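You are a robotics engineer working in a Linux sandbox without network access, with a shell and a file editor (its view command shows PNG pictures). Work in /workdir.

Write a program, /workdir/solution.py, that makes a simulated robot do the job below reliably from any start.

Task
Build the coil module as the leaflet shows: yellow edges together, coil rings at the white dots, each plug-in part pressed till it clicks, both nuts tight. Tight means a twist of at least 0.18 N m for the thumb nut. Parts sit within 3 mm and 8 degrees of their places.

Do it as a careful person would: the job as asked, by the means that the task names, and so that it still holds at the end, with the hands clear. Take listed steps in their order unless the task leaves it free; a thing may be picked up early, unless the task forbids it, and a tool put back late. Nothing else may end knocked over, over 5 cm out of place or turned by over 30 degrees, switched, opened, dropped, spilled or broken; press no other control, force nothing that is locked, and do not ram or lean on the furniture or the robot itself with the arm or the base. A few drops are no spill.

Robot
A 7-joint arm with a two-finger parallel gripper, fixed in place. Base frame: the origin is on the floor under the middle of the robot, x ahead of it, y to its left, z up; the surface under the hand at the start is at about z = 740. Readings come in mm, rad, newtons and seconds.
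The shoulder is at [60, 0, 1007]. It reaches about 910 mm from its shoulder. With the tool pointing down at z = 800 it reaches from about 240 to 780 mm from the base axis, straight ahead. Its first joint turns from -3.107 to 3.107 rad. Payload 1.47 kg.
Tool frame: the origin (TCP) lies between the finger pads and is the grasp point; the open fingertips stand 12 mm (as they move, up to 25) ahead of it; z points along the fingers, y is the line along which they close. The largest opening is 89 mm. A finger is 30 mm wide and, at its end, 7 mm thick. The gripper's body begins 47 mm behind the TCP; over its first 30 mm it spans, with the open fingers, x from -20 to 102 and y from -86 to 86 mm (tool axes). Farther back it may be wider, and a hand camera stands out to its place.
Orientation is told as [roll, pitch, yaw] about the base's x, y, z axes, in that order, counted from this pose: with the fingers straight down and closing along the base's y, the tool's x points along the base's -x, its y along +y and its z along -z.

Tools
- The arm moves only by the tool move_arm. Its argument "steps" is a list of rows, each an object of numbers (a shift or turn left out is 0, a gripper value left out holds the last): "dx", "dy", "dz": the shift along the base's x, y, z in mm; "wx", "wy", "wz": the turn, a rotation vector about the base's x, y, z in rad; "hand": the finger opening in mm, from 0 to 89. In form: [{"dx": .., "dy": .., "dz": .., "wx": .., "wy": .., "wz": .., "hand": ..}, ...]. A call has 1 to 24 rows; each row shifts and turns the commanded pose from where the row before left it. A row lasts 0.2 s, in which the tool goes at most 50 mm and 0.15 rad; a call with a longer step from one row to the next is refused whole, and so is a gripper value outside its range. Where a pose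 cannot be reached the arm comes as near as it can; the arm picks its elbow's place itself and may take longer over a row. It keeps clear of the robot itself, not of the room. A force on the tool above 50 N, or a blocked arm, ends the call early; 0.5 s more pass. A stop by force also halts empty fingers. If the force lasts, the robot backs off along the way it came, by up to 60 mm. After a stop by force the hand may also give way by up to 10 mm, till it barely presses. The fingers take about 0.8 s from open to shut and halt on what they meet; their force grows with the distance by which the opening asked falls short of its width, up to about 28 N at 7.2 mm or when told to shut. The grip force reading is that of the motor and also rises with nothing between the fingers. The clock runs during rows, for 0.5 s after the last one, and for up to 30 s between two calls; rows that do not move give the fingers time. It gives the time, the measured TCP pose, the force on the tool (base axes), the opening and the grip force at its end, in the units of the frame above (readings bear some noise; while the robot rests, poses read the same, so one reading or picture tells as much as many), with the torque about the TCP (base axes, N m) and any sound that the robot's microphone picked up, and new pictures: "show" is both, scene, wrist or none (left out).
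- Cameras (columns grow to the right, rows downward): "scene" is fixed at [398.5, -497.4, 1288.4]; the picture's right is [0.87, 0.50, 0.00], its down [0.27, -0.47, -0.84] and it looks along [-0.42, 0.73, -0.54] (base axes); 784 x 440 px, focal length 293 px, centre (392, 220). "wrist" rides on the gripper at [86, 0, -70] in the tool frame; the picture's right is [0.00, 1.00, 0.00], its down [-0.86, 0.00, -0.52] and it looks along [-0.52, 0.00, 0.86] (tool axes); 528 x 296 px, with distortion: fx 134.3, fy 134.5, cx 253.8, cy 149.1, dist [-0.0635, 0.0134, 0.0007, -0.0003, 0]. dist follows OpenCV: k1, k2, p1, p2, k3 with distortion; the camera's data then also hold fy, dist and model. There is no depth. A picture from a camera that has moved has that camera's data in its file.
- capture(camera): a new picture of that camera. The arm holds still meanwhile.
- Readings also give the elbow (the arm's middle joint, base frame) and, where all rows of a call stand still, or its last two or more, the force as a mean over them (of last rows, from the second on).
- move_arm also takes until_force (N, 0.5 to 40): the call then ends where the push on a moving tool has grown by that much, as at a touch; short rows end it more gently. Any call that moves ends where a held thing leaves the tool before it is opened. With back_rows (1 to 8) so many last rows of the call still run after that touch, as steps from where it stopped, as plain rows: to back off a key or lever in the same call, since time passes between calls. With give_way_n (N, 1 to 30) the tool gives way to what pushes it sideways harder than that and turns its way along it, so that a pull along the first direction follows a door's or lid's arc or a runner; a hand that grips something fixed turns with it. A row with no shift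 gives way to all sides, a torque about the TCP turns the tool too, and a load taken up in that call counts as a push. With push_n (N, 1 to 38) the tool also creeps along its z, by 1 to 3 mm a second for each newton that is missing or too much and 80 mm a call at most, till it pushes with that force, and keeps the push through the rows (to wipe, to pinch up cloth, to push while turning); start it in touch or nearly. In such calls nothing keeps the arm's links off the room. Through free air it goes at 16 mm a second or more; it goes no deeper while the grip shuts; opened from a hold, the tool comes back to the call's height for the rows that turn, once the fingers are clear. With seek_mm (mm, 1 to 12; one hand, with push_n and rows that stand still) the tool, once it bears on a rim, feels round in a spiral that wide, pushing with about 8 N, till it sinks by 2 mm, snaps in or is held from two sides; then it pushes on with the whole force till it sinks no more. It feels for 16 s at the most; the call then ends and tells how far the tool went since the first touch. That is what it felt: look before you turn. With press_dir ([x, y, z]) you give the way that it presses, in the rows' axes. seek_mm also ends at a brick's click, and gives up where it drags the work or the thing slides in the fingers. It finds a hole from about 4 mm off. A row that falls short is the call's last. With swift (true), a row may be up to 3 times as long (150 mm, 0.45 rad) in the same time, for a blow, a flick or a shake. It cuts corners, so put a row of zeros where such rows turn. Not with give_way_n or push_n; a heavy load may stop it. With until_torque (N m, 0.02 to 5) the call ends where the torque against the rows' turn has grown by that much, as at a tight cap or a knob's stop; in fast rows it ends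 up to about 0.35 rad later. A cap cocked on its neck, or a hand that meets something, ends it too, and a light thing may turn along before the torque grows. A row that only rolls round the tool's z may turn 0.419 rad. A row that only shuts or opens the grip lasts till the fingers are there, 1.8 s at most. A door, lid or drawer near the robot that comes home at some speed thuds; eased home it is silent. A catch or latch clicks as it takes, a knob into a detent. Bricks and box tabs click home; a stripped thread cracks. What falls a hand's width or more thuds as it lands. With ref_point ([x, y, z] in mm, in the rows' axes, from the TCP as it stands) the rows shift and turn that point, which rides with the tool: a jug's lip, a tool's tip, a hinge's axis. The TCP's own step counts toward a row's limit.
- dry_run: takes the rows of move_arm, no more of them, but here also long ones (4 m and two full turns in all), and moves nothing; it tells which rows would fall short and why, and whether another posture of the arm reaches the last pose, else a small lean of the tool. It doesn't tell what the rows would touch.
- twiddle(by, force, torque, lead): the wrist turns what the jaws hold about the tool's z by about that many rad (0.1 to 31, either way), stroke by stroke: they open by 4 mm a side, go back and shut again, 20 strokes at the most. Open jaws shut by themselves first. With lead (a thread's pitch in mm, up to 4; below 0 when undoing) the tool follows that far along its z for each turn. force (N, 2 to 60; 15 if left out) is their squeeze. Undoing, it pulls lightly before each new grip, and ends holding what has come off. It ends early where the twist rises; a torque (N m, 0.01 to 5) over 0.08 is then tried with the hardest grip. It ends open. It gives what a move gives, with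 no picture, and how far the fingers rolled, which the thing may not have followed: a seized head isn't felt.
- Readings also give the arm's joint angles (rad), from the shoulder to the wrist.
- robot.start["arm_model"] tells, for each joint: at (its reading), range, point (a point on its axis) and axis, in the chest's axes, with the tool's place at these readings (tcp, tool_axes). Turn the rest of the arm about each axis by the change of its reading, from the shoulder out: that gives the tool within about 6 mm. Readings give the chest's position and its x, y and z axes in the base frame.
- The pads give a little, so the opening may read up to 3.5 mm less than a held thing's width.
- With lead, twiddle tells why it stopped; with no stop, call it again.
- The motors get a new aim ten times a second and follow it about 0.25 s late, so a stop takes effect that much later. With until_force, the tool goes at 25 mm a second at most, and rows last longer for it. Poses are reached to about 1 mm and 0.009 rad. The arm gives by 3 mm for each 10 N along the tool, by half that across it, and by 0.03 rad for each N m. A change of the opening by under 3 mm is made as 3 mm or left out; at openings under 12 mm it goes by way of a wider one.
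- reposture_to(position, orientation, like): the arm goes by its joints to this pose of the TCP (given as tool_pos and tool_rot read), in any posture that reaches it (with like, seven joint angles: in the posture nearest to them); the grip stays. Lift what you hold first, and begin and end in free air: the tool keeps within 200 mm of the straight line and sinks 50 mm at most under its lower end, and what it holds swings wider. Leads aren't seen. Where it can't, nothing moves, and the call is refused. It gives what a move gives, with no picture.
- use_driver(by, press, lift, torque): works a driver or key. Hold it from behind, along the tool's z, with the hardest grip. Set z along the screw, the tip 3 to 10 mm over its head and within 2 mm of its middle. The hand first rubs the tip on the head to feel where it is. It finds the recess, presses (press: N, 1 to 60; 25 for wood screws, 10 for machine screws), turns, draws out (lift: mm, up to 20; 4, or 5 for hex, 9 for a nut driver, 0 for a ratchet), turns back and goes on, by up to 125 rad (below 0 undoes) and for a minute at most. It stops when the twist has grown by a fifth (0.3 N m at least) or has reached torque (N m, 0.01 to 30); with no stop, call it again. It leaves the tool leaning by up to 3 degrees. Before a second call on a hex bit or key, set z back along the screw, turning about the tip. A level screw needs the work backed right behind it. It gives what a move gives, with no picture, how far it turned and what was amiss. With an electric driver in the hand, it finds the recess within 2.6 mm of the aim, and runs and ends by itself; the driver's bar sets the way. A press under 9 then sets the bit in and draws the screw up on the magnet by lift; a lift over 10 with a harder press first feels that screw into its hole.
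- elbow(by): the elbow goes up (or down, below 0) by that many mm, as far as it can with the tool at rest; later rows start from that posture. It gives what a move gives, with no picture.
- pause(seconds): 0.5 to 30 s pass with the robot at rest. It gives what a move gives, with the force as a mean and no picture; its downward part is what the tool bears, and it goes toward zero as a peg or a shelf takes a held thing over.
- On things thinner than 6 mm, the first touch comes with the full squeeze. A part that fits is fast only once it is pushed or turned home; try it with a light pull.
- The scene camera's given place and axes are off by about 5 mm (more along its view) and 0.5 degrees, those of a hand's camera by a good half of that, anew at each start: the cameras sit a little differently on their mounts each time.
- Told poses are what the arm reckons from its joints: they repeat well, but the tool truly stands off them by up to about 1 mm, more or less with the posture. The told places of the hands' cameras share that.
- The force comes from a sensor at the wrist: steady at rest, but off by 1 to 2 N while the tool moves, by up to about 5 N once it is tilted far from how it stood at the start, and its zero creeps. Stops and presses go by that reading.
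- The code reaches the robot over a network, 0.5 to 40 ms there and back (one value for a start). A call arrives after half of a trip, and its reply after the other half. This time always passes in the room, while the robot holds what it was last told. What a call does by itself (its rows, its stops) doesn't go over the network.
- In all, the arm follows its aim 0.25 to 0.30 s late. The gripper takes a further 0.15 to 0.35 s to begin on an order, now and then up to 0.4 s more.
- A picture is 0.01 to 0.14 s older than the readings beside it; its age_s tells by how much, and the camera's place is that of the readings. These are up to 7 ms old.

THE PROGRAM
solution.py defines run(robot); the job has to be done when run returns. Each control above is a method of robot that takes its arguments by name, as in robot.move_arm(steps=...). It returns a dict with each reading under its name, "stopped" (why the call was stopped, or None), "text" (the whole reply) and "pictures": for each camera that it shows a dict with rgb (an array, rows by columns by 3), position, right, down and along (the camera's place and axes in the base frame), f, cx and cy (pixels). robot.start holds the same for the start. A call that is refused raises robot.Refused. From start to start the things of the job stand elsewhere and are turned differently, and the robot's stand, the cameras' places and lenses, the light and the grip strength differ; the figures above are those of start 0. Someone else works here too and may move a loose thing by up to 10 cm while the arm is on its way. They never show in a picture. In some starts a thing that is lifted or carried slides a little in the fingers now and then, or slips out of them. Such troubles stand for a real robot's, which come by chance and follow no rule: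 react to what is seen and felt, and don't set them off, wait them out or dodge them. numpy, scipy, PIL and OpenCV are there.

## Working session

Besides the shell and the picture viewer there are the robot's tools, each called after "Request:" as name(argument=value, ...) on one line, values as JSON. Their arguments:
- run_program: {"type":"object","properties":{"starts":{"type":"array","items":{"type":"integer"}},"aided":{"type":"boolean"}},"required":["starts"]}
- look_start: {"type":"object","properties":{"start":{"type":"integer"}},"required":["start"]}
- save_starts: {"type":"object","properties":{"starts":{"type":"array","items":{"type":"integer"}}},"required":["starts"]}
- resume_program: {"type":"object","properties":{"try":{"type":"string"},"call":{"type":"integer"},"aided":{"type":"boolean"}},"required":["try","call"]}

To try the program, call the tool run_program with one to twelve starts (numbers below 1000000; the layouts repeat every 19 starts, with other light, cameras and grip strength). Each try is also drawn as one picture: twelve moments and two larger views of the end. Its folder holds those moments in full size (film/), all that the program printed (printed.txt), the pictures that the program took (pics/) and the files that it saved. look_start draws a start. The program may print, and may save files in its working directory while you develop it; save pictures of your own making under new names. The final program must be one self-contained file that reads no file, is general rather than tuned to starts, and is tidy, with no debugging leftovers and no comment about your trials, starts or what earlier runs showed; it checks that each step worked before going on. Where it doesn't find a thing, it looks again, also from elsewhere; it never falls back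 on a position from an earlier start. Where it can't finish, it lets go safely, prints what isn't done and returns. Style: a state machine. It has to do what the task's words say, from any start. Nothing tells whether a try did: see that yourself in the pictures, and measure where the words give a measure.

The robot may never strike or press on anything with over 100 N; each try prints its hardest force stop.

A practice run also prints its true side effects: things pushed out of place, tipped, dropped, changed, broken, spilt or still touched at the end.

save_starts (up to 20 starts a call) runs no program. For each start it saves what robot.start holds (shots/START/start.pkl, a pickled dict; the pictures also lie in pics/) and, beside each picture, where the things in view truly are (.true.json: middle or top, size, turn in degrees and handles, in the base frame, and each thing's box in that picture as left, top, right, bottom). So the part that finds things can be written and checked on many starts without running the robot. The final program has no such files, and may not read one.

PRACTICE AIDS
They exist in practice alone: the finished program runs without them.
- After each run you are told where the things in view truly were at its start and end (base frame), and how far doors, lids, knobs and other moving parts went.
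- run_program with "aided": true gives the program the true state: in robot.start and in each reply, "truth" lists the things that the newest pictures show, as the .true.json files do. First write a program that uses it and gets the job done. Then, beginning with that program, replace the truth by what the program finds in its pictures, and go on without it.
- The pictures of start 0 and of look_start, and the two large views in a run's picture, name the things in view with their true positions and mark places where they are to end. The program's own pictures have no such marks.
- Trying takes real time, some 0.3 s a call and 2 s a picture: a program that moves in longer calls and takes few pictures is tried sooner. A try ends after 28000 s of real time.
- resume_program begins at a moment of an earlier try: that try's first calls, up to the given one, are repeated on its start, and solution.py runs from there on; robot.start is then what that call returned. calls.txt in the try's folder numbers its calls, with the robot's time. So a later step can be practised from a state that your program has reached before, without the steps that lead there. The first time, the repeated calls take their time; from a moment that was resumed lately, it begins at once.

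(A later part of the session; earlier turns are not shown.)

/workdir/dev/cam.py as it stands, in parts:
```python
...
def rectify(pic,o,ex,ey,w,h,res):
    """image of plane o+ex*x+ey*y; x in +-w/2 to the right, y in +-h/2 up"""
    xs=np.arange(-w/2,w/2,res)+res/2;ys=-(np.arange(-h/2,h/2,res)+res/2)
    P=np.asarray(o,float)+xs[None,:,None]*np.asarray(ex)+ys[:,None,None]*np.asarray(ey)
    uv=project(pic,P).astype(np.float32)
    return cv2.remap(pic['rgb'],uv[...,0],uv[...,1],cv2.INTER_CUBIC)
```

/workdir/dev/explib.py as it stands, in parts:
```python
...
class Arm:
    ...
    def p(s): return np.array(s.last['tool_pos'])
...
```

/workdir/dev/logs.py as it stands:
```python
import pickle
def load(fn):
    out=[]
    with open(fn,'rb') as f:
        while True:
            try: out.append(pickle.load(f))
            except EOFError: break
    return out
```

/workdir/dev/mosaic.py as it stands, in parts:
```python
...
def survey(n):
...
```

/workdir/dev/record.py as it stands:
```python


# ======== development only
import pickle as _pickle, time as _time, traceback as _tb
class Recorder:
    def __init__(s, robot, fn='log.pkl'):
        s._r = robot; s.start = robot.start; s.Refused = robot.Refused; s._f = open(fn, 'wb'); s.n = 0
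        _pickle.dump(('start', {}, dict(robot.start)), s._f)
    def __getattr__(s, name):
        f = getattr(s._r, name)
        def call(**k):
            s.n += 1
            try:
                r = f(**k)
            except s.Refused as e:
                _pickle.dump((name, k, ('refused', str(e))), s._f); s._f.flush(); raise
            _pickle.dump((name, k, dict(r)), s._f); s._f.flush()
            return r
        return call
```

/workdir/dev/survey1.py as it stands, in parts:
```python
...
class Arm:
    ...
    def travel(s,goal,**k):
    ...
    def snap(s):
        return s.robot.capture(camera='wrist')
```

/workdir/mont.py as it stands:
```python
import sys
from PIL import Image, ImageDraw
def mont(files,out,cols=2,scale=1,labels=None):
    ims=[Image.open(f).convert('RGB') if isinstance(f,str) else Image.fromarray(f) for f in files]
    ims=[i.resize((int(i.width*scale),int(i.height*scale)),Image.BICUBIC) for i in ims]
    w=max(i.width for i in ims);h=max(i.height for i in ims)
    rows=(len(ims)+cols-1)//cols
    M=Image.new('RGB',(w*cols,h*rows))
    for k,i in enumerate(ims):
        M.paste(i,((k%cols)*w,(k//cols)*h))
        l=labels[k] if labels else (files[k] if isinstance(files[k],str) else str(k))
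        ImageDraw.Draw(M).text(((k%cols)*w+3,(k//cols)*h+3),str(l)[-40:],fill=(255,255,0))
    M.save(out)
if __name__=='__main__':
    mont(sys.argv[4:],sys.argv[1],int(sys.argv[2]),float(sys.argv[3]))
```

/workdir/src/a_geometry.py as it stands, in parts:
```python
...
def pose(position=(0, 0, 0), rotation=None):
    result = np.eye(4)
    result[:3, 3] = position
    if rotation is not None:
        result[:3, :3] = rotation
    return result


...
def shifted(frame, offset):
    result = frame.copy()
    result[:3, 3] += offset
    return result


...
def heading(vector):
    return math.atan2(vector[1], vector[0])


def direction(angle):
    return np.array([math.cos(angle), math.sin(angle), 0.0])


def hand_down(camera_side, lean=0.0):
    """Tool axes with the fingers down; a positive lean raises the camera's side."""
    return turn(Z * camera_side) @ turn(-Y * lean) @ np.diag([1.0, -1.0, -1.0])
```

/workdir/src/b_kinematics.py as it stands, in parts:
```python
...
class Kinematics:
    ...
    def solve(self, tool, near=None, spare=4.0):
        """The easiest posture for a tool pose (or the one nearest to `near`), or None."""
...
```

View /workdir/v/a.png

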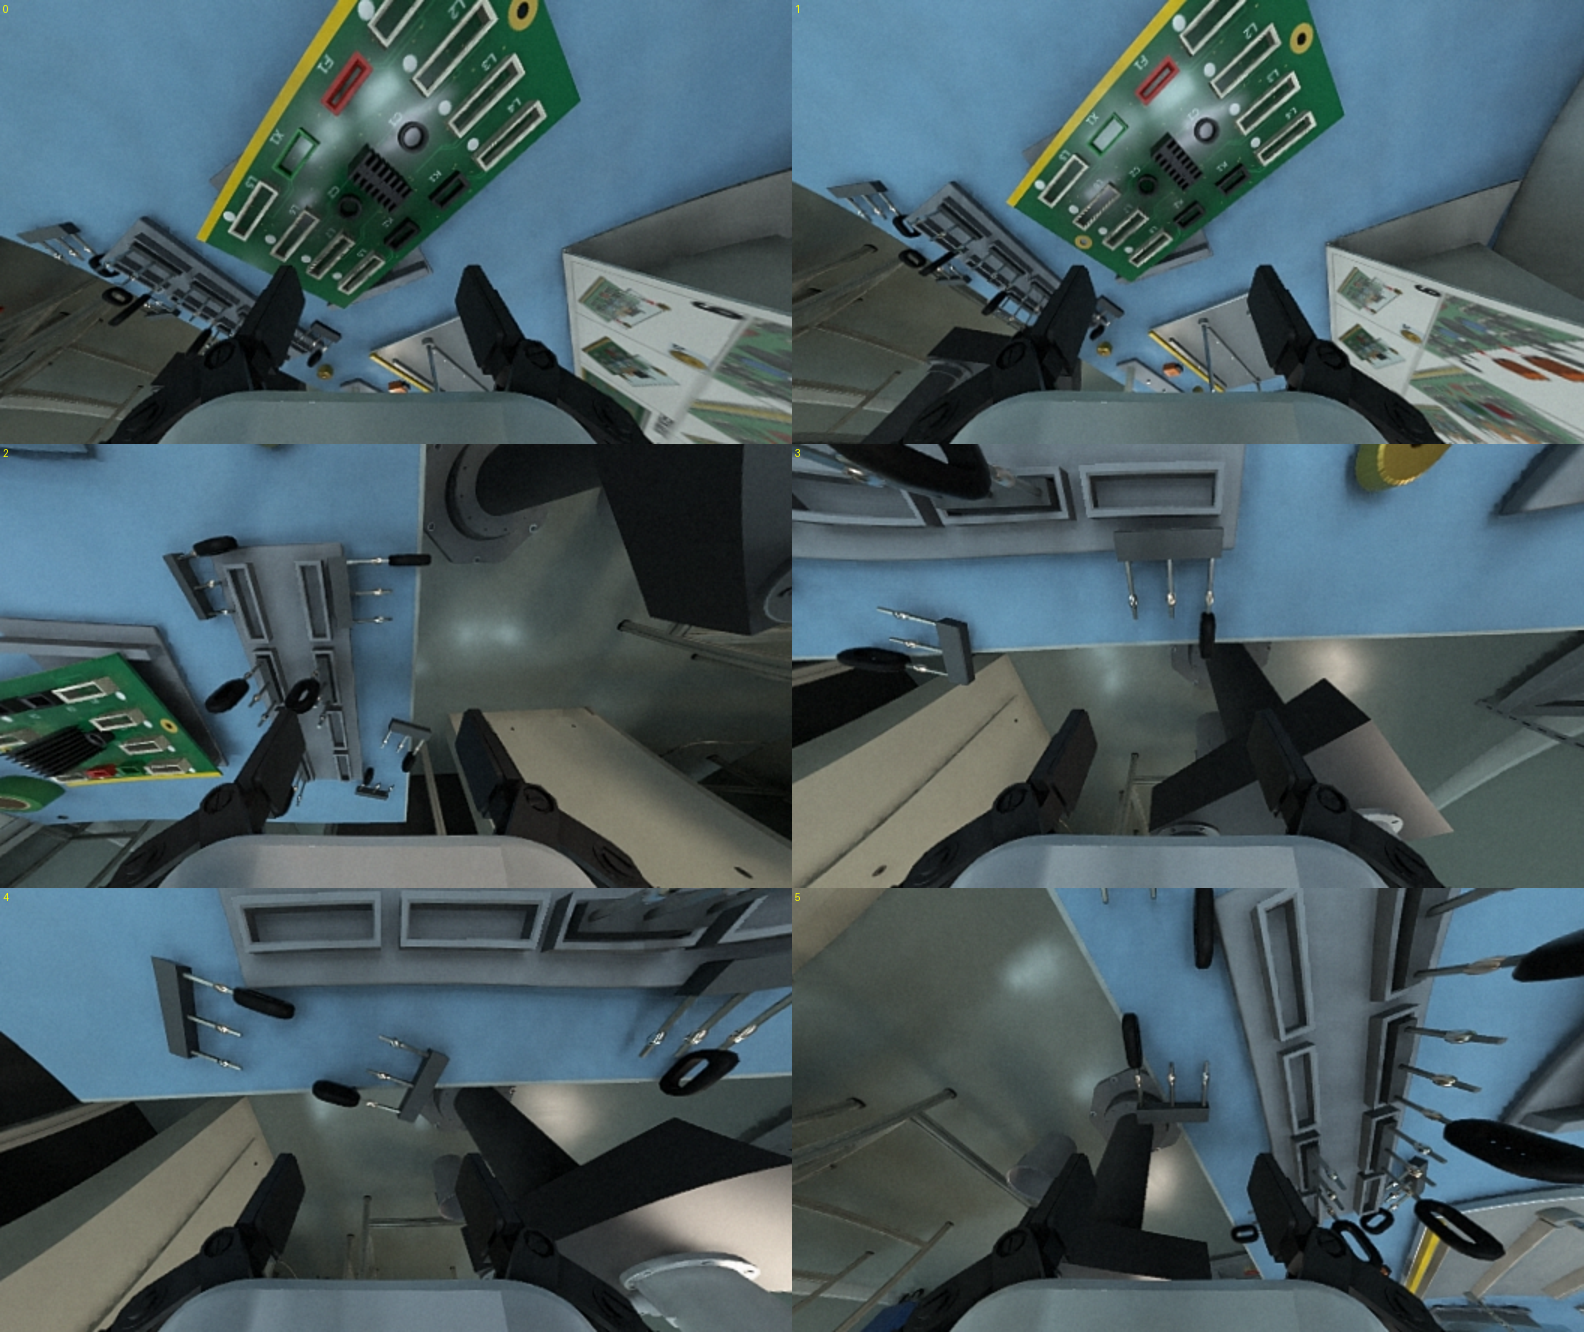

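```bash
cd /workdir && python - <<'EOF'
import sys;sys.path.insert(0,'dev')
from mosaic import *
import json
def truth(n):
    st,pics=survey(n);out={}
    for r in [st.get('truth')]+[p['truth'] for p in pics]:
        for t in r or []: out[(t['name'],tuple(t['centre']))]=t
    return list(out.values())
allt={n:truth(n) for n in range(19)}
json.dump(allt,open('dev/truth.json','w'))
for t in allt[9]: print(t['name'],t['centre'],t['size'],t['yaw'],t['tilt'],t['foot_top_z'])
print([len(v) for v in allt.values()])
import collections
for nm in ('thumb nut','terminal plug','blade fuse'):
    print(nm,collections.Counter((tuple(t['size']),t['tilt'],tuple(t['foot_top_z'])) for v in allt.values() for t in v if t['name']==nm))
EOF
cat dev/explib.py | head -80
```

```text
module chassis [482.0, 458.0, 796.0] [290.0, 174.0, 113.0] -47.0 0 [740.0, 853.0]
circuit board [211.0, 776.0, 776.0] [270.0, 150.0, 34.0] -45.0 0 [759.0, 793.0]
spacer sleeve [235.0, 468.0, 788.0] [15.0, 14.0, 76.0] -45.0 0 [750.0, 826.0]
spacer sleeve [361.0, 340.0, 788.0] [15.0, 14.0, 76.0] -45.0 0 [750.0, 826.0]
guard cover [746.0, 250.0, 772.0] [274.0, 130.0, 26.0] 127.0 0 [759.0, 785.0]
plug-in coil [-15.0, 733.0, 748.0] [46.0, 17.0, 67.0] -82.0 98 [729.0, 767.0]
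plug-in coil [64.0, 639.0, 783.0] [46.0, 17.0, 67.0] -45.0 0 [750.0, 817.0]
plug-in coil [105.0, 562.0, 754.0] [46.0, 17.0, 67.0] -152.0 85 [736.0, 772.0]
plug-in coil [140.0, 486.0, 747.0] [46.0, 17.0, 67.0] -5.0 97 [730.0, 765.0]
plug-in coil [74.0, 780.0, 747.0] [46.0, 17.0, 67.0] 172.0 95 [731.0, 763.0]
plug-in coil [98.0, 672.0, 783.0] [46.0, 17.0, 67.0] -45.0 0 [750.0, 817.0]
plug-in coil [142.0, 628.0, 783.0] [46.0, 17.0, 67.0] -45.0 0 [750.0, 817.0]
plug-in coil [214.0, 515.0, 747.0] [46.0, 17.0, 67.0] 79.0 97 [729.0, 766.0]
capacitor [670.0, 122.0, 749.0] [18.0, 18.0, 39.0] 115.0 90 [740.0, 758.0]
capacitor [469.0, 303.0, 749.0] [18.0, 18.0, 39.0] -37.0 90 [740.0, 758.0]
relay [517.0, 84.0, 746.0] [29.0, 13.0, 34.0] 59.0 90 [740.0, 753.0]
[16, 16, 16, 16, 16, 16, 16, 16, 16, 16, 16, 16, 16, 16, 16, 16, 16, 16, 16]
thumb nut Counter()
terminal plug Counter()
blade fuse Counter()
import numpy as np, pickle, math, json
from scipy.spatial.transform import Rotation as Rot
R0=np.diag([-1.,1.,-1.])
CAM_T=np.array([86.,0,-70])
CAM_R=np.array([[0,1,0],[-0.856,0,-0.517],[-0.517,0,0.856]]).T
def Rz(a): return Rot.from_euler('z',a).as_matrix()
def Ry(a): return Rot.from_euler('y',a).as_matrix()
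def Rx(a): return Rot.from_euler('x',a).as_matrix()
def toolR(rpy): return Rot.from_euler('xyz',rpy).as_matrix()@R0
def rpy(R): return Rot.from_matrix(R@R0.T).as_euler('xyz')
class Arm:
    def __init__(s,robot):
        s.r=robot; s.last=robot.start; s.shots=[]
    @property
    def p(s): return np.array(s.last['tool_pos'])
    @property
    def R(s): return toolR(s.last['tool_rot'])
    def rows(s,p,R,p0=None,Ra=None,step=45,astep=0.14):
        p0=s.p if p0 is None else p0; Ra=s.R if Ra is None else Ra
        d=np.array(p)-p0; w=Rot.from_matrix(R@Ra.T).as_rotvec()
        n=max(1,int(math.ceil(max(np.linalg.norm(d)/step,np.linalg.norm(w)/astep))))
        return [dict(dx=d[0]/n,dy=d[1]/n,dz=d[2]/n,wx=w[0]/n,wy=w[1]/n,wz=w[2]/n) for _ in range(n)]
    def go(s,p,R=None,hand=None,step=45,**k):
        R=s.R if R is None else R
        rows=s.rows(p,R,step=step)
        if hand is not None: rows[0]['hand']=hand
        for i in range(0,len(rows),24):
            s.last=s.r.move_arm(steps=rows[i:i+24],**k)
            if s.last['stopped']: print('STOP',s.last['text']); break
        e=s.p-np.array(p)
        if np.linalg.norm(e)>3 and 'until_force' not in k: print('short',e,s.last['text'])
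        return s.last
    def snap(s,name,cam='wrist'):
        r=s.r.capture(camera=cam); pic=dict(r['pictures'][cam]); pic['name']=name
        pic['tool_pos']=s.p; pic['tool_R']=s.R; pic['truth']=r.get('truth'); pic['gap']=s.last['finger_gap']
        s.shots.append(pic); return pic
    def save(s,fn='shots.pkl'): pickle.dump(s.shots,open(fn,'wb'))
    def view(s,target,dist,heading,elev,name):
        """camera looks at target from dist; heading = horizontal look direction; elev= angle below horizon"""
        al=np.array([math.cos(heading)*math.cos(elev),math.sin(heading)*math.cos(elev),-math.sin(elev)])
        ri=np.array([-math.sin(heading),math.cos(heading),0]); dn=np.cross(al,ri)
        R=np.array([ri,dn,al]).T@CAM_R.T
        R=Rot.from_matrix(R).as_matrix()
        c=np.array(target)-al*dist
        s.go(c-R@CAM_T,R); return s.snap(name)
class Kin:
    def __init__(s,start):
        m=start['arm_model']; s.q0=np.array(m['at']); s.lim=np.array(m['range'])
        s.pt=np.array(m['point'],float)+np.array(start['chest position']); s.ax=np.array(m['axis'],float)
        s.ax/=np.linalg.norm(s.ax,axis=1)[:,None]
        s.tcp=np.array(m['tcp'])+np.array(start['chest position']); s.Rt=Rot.from_matrix(np.array(m['tool_axes']).T).as_matrix()
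    def fk(s,q):
        R=np.eye(3);t=np.zeros(3);P=[];A=[]
        for i in range(7):
            P.append(R@s.pt[i]+t);A.append(R@s.ax[i])
            Ri=Rot.from_rotvec(s.ax[i]*(q[i]-s.q0[i])).as_matrix()
            t=t+R@(s.pt[i]-Ri@s.pt[i]);R=R@Ri
        return R@s.tcp+t,R@s.Rt,np.array(P),np.array(A)
    def ik(s,p,R,q,it=80):
        q=np.array(q,float)
        for k in range(it):
            pp,RR,P,A=s.fk(q)
            e=np.r_[(p-pp)/300,Rot.from_matrix(R@RR.T).as_rotvec()]
            J=np.r_[np.cross(A,pp-P).T/300,A.T]
            Ji=J.T@np.linalg.inv(J@J.T+1e-3*np.eye(6))
            n=np.zeros(7);n[2]=-0.3*q[2]
            dq=Ji@e+(np.eye(7)-Ji@J)@n
            m=np.abs(dq).max()
            if m>0.4:dq*=0.4/m
            q=np.clip(q+dq,s.lim[:,0]+0.03,s.lim[:,1]-0.03)
            if m<1e-4:break
        return q,np.linalg.norm(e)
    def best(s,p,R):
        b=None
        for j7 in (0,-2,2):
          for j5,j6 in ((0,1.3),(0,-.5),(1.5,1.),(-1.5,1.)):
            q,e=s.ik(np.array(p),R,[math.atan2(p[1],p[0]-60),0.2,0,1.4,j5,j6,j7])
            c=e*1000+abs(q[2])+0.3*abs(q[4])
            if b is None or c<b[0]:b=(c,q,e)
        return b[1],b[2]
```

```bash
cd /workdir && python - <<'EOF'
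import sys;sys.path.insert(0,'dev')
from mosaic import *
from mont import mont
import json
allt=json.load(open('dev/truth.json'))
ims=[];lab=[]
for n in (9,1,13,17,18,4):
    st,pics=survey(n)
    t=[t for t in allt[str(n)] if t['name']=='circuit board'][0]
    print(n,t)
    if t['tilt']>0: continue
    c=np.array(t['centre']);c[2]=762
    a=np.radians(t['yaw']);ex=np.array([np.cos(a),np.sin(a),0]);ey=np.cross([0,0,1],ex)
    i=min(range(6,12),key=lambda i:np.linalg.norm((pics[i]['position']-c)[:2]))
    im=rectify(pics[i],c,ex,ey,300,170,0.4).copy()
    for x in range(-150,151,10): cv2.line(im,(int((x+150)/.4),0),(int((x+150)/.4),12 if x%50 else 25),(255,255,255))
    for y in range(-80,81,10): cv2.line(im,(0,int((85-y)/.4)),(12 if y%50 else 25,int((85-y)/.4)),(255,255,255))
    ims.append(im);lab.append('%d cam %s'%(n,np.round([(pics[i]['position']-c)@v for v in (ex,ey,[0,0,1])])))
mont(ims[:4],'v/a.png',2,1,lab)
EOF
```

```text
9 {'name': 'circuit board', 'centre': [211.0, 776.0, 776.0], 'size': [270.0, 150.0, 34.0], 'yaw': -45.0, 'tilt': 0, 'foot_top_z': [759.0, 793.0]}
1 {'name': 'circuit board', 'centre': [166.0, 732.0, 776.0], 'size': [270.0, 150.0, 34.0], 'yaw': -45.0, 'tilt': 0, 'foot_top_z': [759.0, 793.0]}
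13 {'name': 'circuit board', 'centre': [255.0, 731.0, 776.0], 'size': [270.0, 150.0, 34.0], 'yaw': -41.0, 'tilt': 0, 'foot_top_z': [759.0, 793.0]}
17 {'name': 'circuit board', 'centre': [274.0, 750.0, 776.0], 'size': [270.0, 150.0, 34.0], 'yaw': 159.0, 'tilt': 0, 'foot_top_z': [759.0, 793.0]}
18 {'name': 'circuit board', 'centre': [216.0, 732.0, 776.0], 'size': [270.0, 150.0, 34.0], 'yaw': -44.0, 'tilt': 0, 'foot_top_z': [759.0, 793.0]}
4 {'name': 'circuit board', 'centre': [642.0, 284.0, 772.0], 'size': [270.0, 150.0, 34.0], 'yaw': 179.0, 'tilt': 6, 'foot_top_z': [747.0, 797.0]}
```

View /workdir/v/a.png

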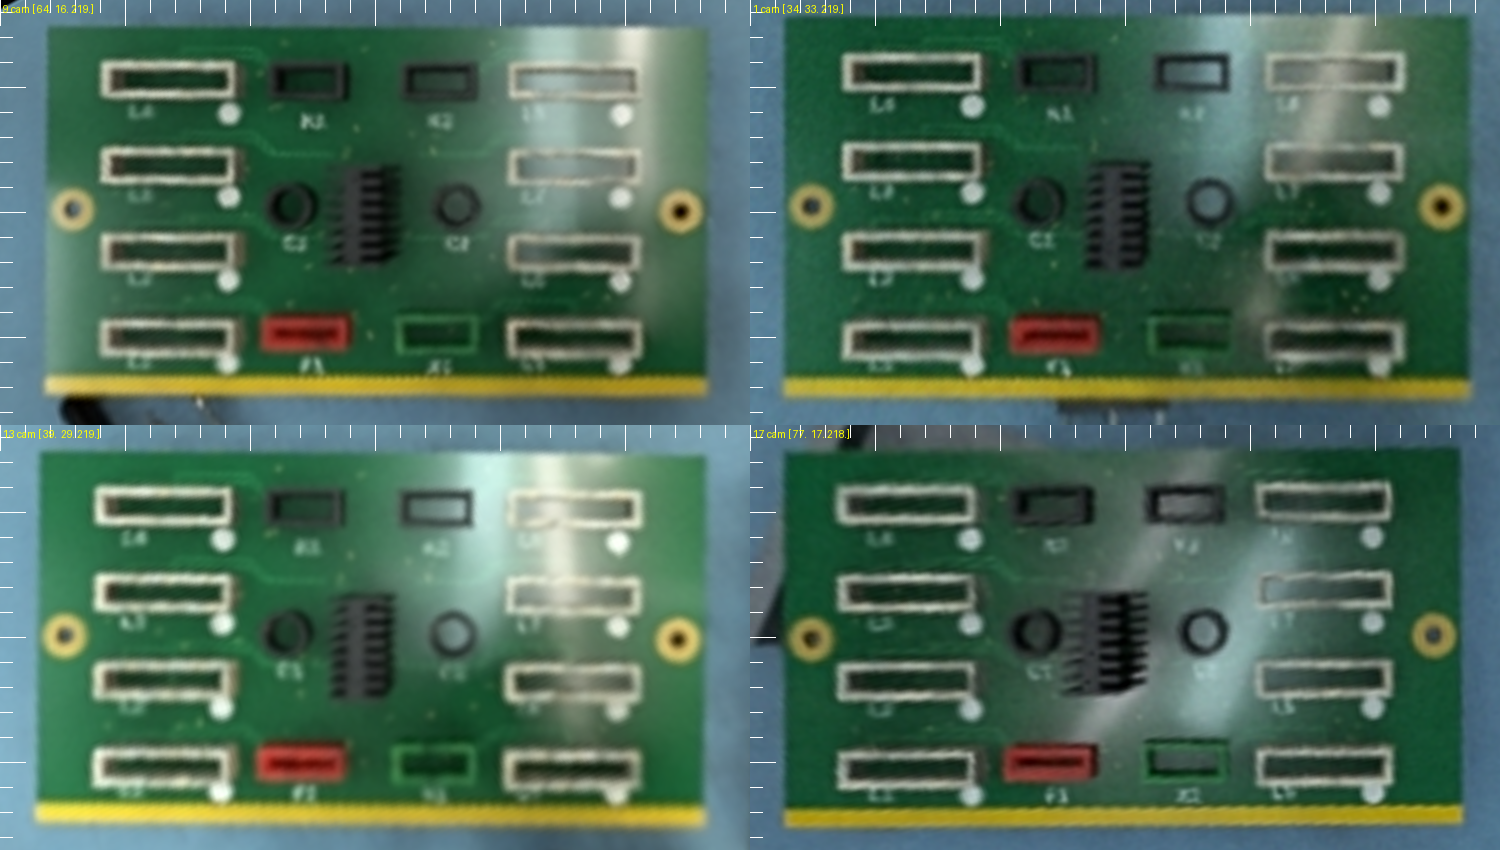

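```bash
cd /workdir && python - <<'EOF'
import pickle,sys,json,numpy as np,cv2
sys.path.insert(0,'dev')
from cam import *
from mont import mont
S=pickle.load(open('runs/005_start0/shots.pkl','rb'))
mont([S[i]['rgb'][:230] for i in (18,19,20,21,22,23,28,29)],'v/a.png',2,1.5,labels=(18,19,20,21,22,23,28,29))
ims=[]
for i in (12,13,14,15,16,17,24,25,26,27):
    ims.append(S[i]['rgb'][40:190,180:330])
mont(ims,'v/b.png',5,2.1,labels=(12,13,14,15,16,17,24,25,26,27))
EOF
```

```text
(no output)
```

View /workdir/v/a.png

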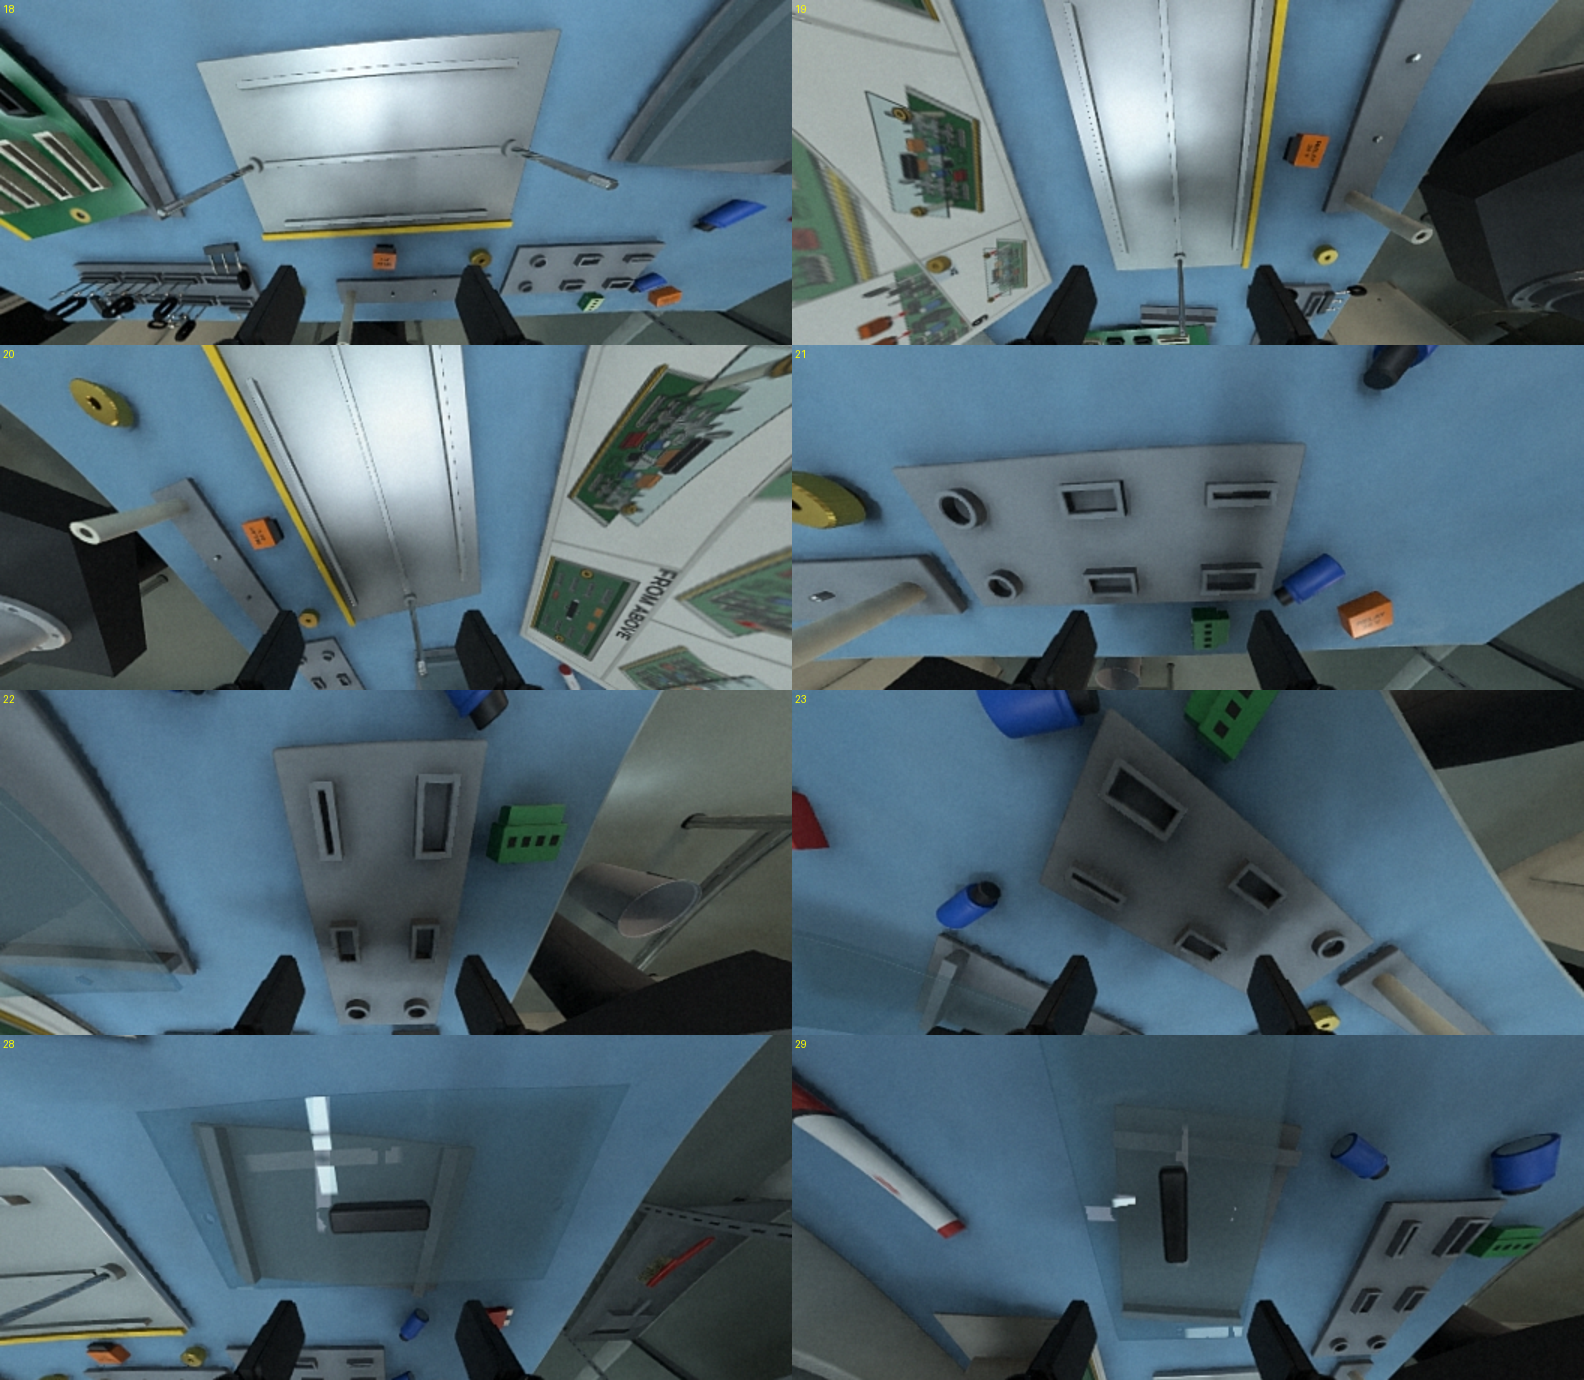

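View /workdir/v/b.png

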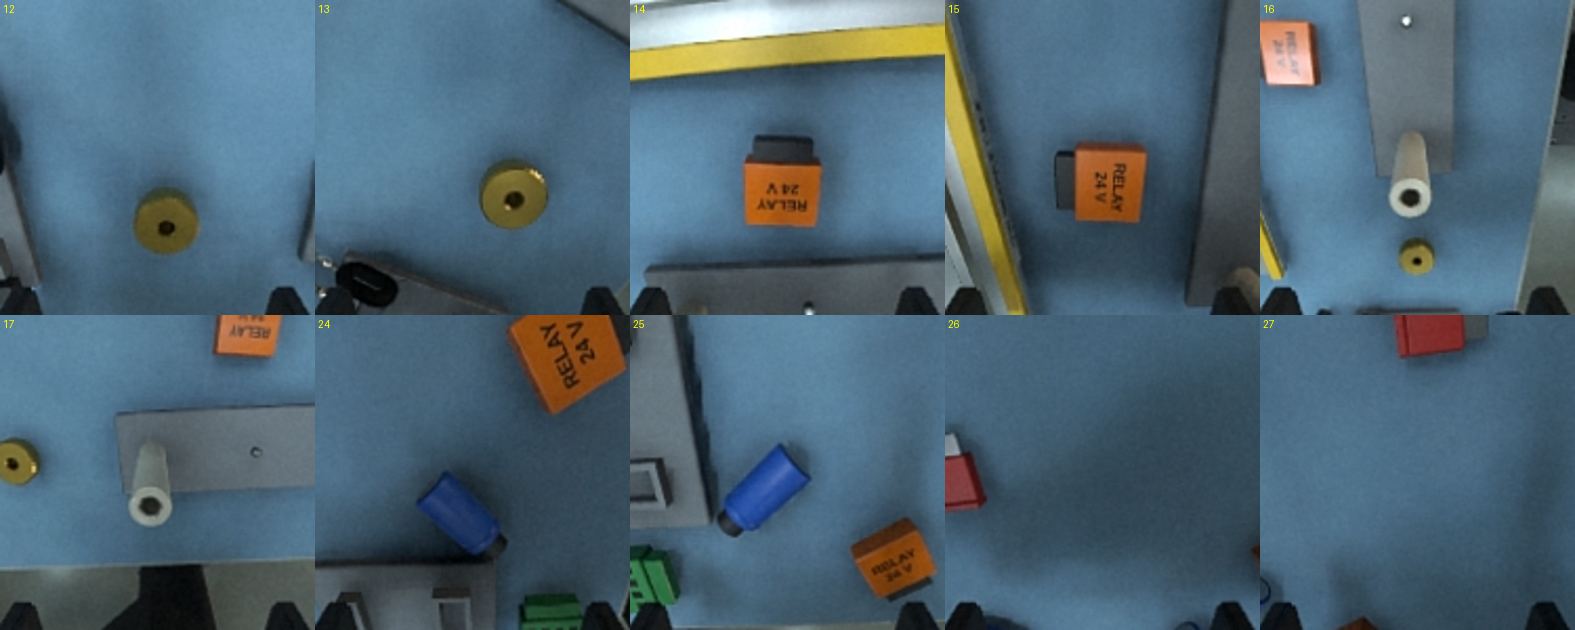

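```bash
cd /workdir && python - <<'EOF'
import sys;sys.path.insert(0,'dev')
from mosaic import *
def mpx(n,u,v):
    st,pics=survey(n)
    a=np.array(pics[5]['position'])-pics[0]['position'];a[2]=0;ex=a/np.linalg.norm(a);ey=np.cross([0,0,1],ex)
    o=np.mean([p['position'] for p in pics],0);o[2]=748;o=o-ey*50
    return np.round(o+(-620+u*.8)*ex+(300-(v%440+250)*.8)*ey)
for nm,u,v in (('fuse',1349,1422),('term',1287,1545),('relay',1178,1597),('cap',912,1636),('nut',756,1610),('coil',358,1630),('tray',1116,1515)): print(nm,mpx(11,u,v))
EOF
cat > dev/exp_orbit.py <<'EOF'
def run(robot):
    robot=Recorder(robot)
    a=Arm(robot)
    def orbit(c,zt,views,lift=0):
        c=np.array(c,float);az0=heading(c-a.kin.shoulder)
        for daz,lean,off in views:
            R=hand_down(az0+daz,lean)
            cam=R@np.array([86,0,-70.])
            p=c+direction(az0+daz)*off-cam;p[2]=zt
            if a.kin.solve(pose(p,R)) is None: print('skip',c,daz,lean);continue
            if lift: a.travel(shifted(a.tool,Z*lift),rest=0);a.travel(pose(p+Z*lift,R),rest=0)
            a.travel(pose(p,R),rest=2);a.snap()
    V=[(-2.3,0,0),(-2.3,-.4,55),(-1.2,-.4,55),(-1.2,0,0),(0,0,0),(0,-.4,55),(1.2,-.4,55),(1.2,0,0),(2.3,0,0),(2.3,-.4,55)]
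    a.travel(pose((600,-50,900),hand_down(-1)),rest=0)
    for c in POINTS: orbit(c,795,V)
    a.travel(shifted(a.tool,Z*100),rest=0)
EOF
```

```text
fuse [682.  -0. 748.]
term [578. -35. 748.]
relay [486.  -3. 748.]
cap [314. 126. 748.]
nut [240. 228. 748.]
coil [  3. 442. 748.]
tray [498.  79. 748.]
```

```bash
cd /workdir && python - <<'EOF'
s=open('dev/survey1.py').read()
i=s.find('def run(')
print(i)
body=open('src/a_geometry.py').read()+open('src/b_kinematics.py').read()+(s if i<0 else s[:i])+open('dev/record.py').read()+'POINTS=[(682,0,745),(578,-35,748),(486,-3,748)]\n'+open('dev/exp_orbit.py').read()
open('solution.py','w').write(body)
EOF
python -c "import solution"
```

```text
-1
```

Request:
run_program(starts=[11], aided=true)

```text
start 11: the program ran to its end; ended at 91 s after 65 calls; force stops 0; side effects: none; picture: runs/011_start11/film.png
truly, at the start (base frame, mm): module chassis middle [414.0, 403.0, 796.0], turned -43.0 degrees; circuit board middle [206.0, 648.0, 776.0], turned -52.0 degrees; spacer sleeve middle [237.0, 323.0, 788.0], turned -43.0 degrees; spacer sleeve middle [369.0, 201.0, 788.0], turned -43.0 degrees; guard cover middle [670.0, 173.0, 767.0], turned 44.0 degrees; plug-in coil middle [-57.0, 477.0, 745.0], turned -43.0 degrees; plug-in coil middle [-1.0, 438.0, 747.0], turned -49.0 degrees; plug-in coil middle [73.0, 395.0, 752.0], turned -103.0 degrees; plug-in coil middle [146.0, 358.0, 750.0], turned -117.0 degrees; plug-in coil middle [37.0, 600.0, 752.0], turned 38.0 degrees; plug-in coil middle [92.0, 521.0, 783.0], turned -43.0 degrees; plug-in coil middle [138.0, 479.0, 783.0], turned -43.0 degrees; plug-in coil middle [229.0, 393.0, 752.0], turned -141.0 degrees; capacitor middle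 [400.0, 185.0, 749.0], turned -18.0 degrees; capacitor middle [316.0, 125.0, 749.0], turned -70.0 degrees; relay middle [534.0, 264.0, 746.0], turned -12.0 degrees
truly, at the end (base frame, mm): module chassis middle [414.0, 403.0, 796.0], turned -43.0 degrees; circuit board middle [206.0, 648.0, 776.0], turned -52.0 degrees; spacer sleeve middle [237.0, 323.0, 788.0], turned -43.0 degrees; spacer sleeve middle [369.0, 201.0, 788.0], turned -43.0 degrees; guard cover middle [670.0, 173.0, 767.0], turned 44.0 degrees; plug-in coil middle [-57.0, 477.0, 745.0], turned -43.0 degrees; plug-in coil middle [-1.0, 438.0, 747.0], turned -49.0 degrees; plug-in coil middle [73.0, 395.0, 752.0], turned -103.0 degrees; plug-in coil middle [146.0, 358.0, 750.0], turned -117.0 degrees; plug-in coil middle [37.0, 600.0, 752.0], turned 38.0 degrees; plug-in coil middle [92.0, 521.0, 783.0], turned -43.0 degrees; plug-in coil middle [138.0, 479.0, 783.0], turned -43.0 degrees; plug-in coil middle [229.0, 393.0, 752.0], turned -141.0 degrees; capacitor middle [400.0, 185.0, 749.0], turned -18.0 degrees; capacitor middle [316.0, 125.0, 749.0], turned -70.0 degrees; relay middle [488.0, -2.0, 751.0], turned -170.0 degrees
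drift -0.684 drift -0.682 drift -0.538 drift -0.387 drift -0.569 drift -0.379 drift -0.351 drift -0.873 drift -0.717 drift -0.635 drift -0.77 drift -0.644 drift -0.599 drift -0.532 drift -0.387 drift -0.464 drift -1.134 drift -1.049 drift -0.981 drift -1.22 drift -1.255 drift -0.92 drift -0.874 drift -0.805 drift -0.497 drift -0.937 drift -0.981
```

```bash
cd /workdir && cat >> dev/mosaic.py <<'EOF'

def pictures(fn):
    L=load(fn);pics=[];last=L[0][2]
    for i,(name,k,r) in enumerate(L[1:]):
        if not isinstance(r,dict): continue
        if 'tool_pos' in r: last=r
        if r.get('pictures') and 'wrist' in r['pictures']:
            p=dict(r['pictures']['wrist']);p['reading']=last;p['truth']=r.get('truth');p['call']=i+1;pics.append(p)
    return L[0][2],pics
def zoom(p,c,half=28,n=200,up=(0,0,1)):
    """virtual pinhole view centred on c"""
    c=np.array(c,float);d=c-p['position'];d/=np.linalg.norm(d)
    ex=np.array(p['right'])-d*(d@p['right']);ex/=np.linalg.norm(ex);ey=np.cross(ex,d)
    return rectify(p,c,ex,ey,2*half,2*half,2*half/n)
EOF
sed -i 's/^if __name__.*/if False:/' dev/mosaic.py
python - <<'EOF'
import sys;sys.path.insert(0,'dev')
from mosaic import *
from mont import mont
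st,pics=pictures('runs/011_start11/log.pkl')
print(len(pics))
C=[(682,0,745),(578,-35,748),(486,-3,750)]
ims=[zoom(p,C[i//10],30,300) for i,p in enumerate(pics[:20])]
mont(ims,'v/a.png',5,1)
EOF
```

```text
30
```

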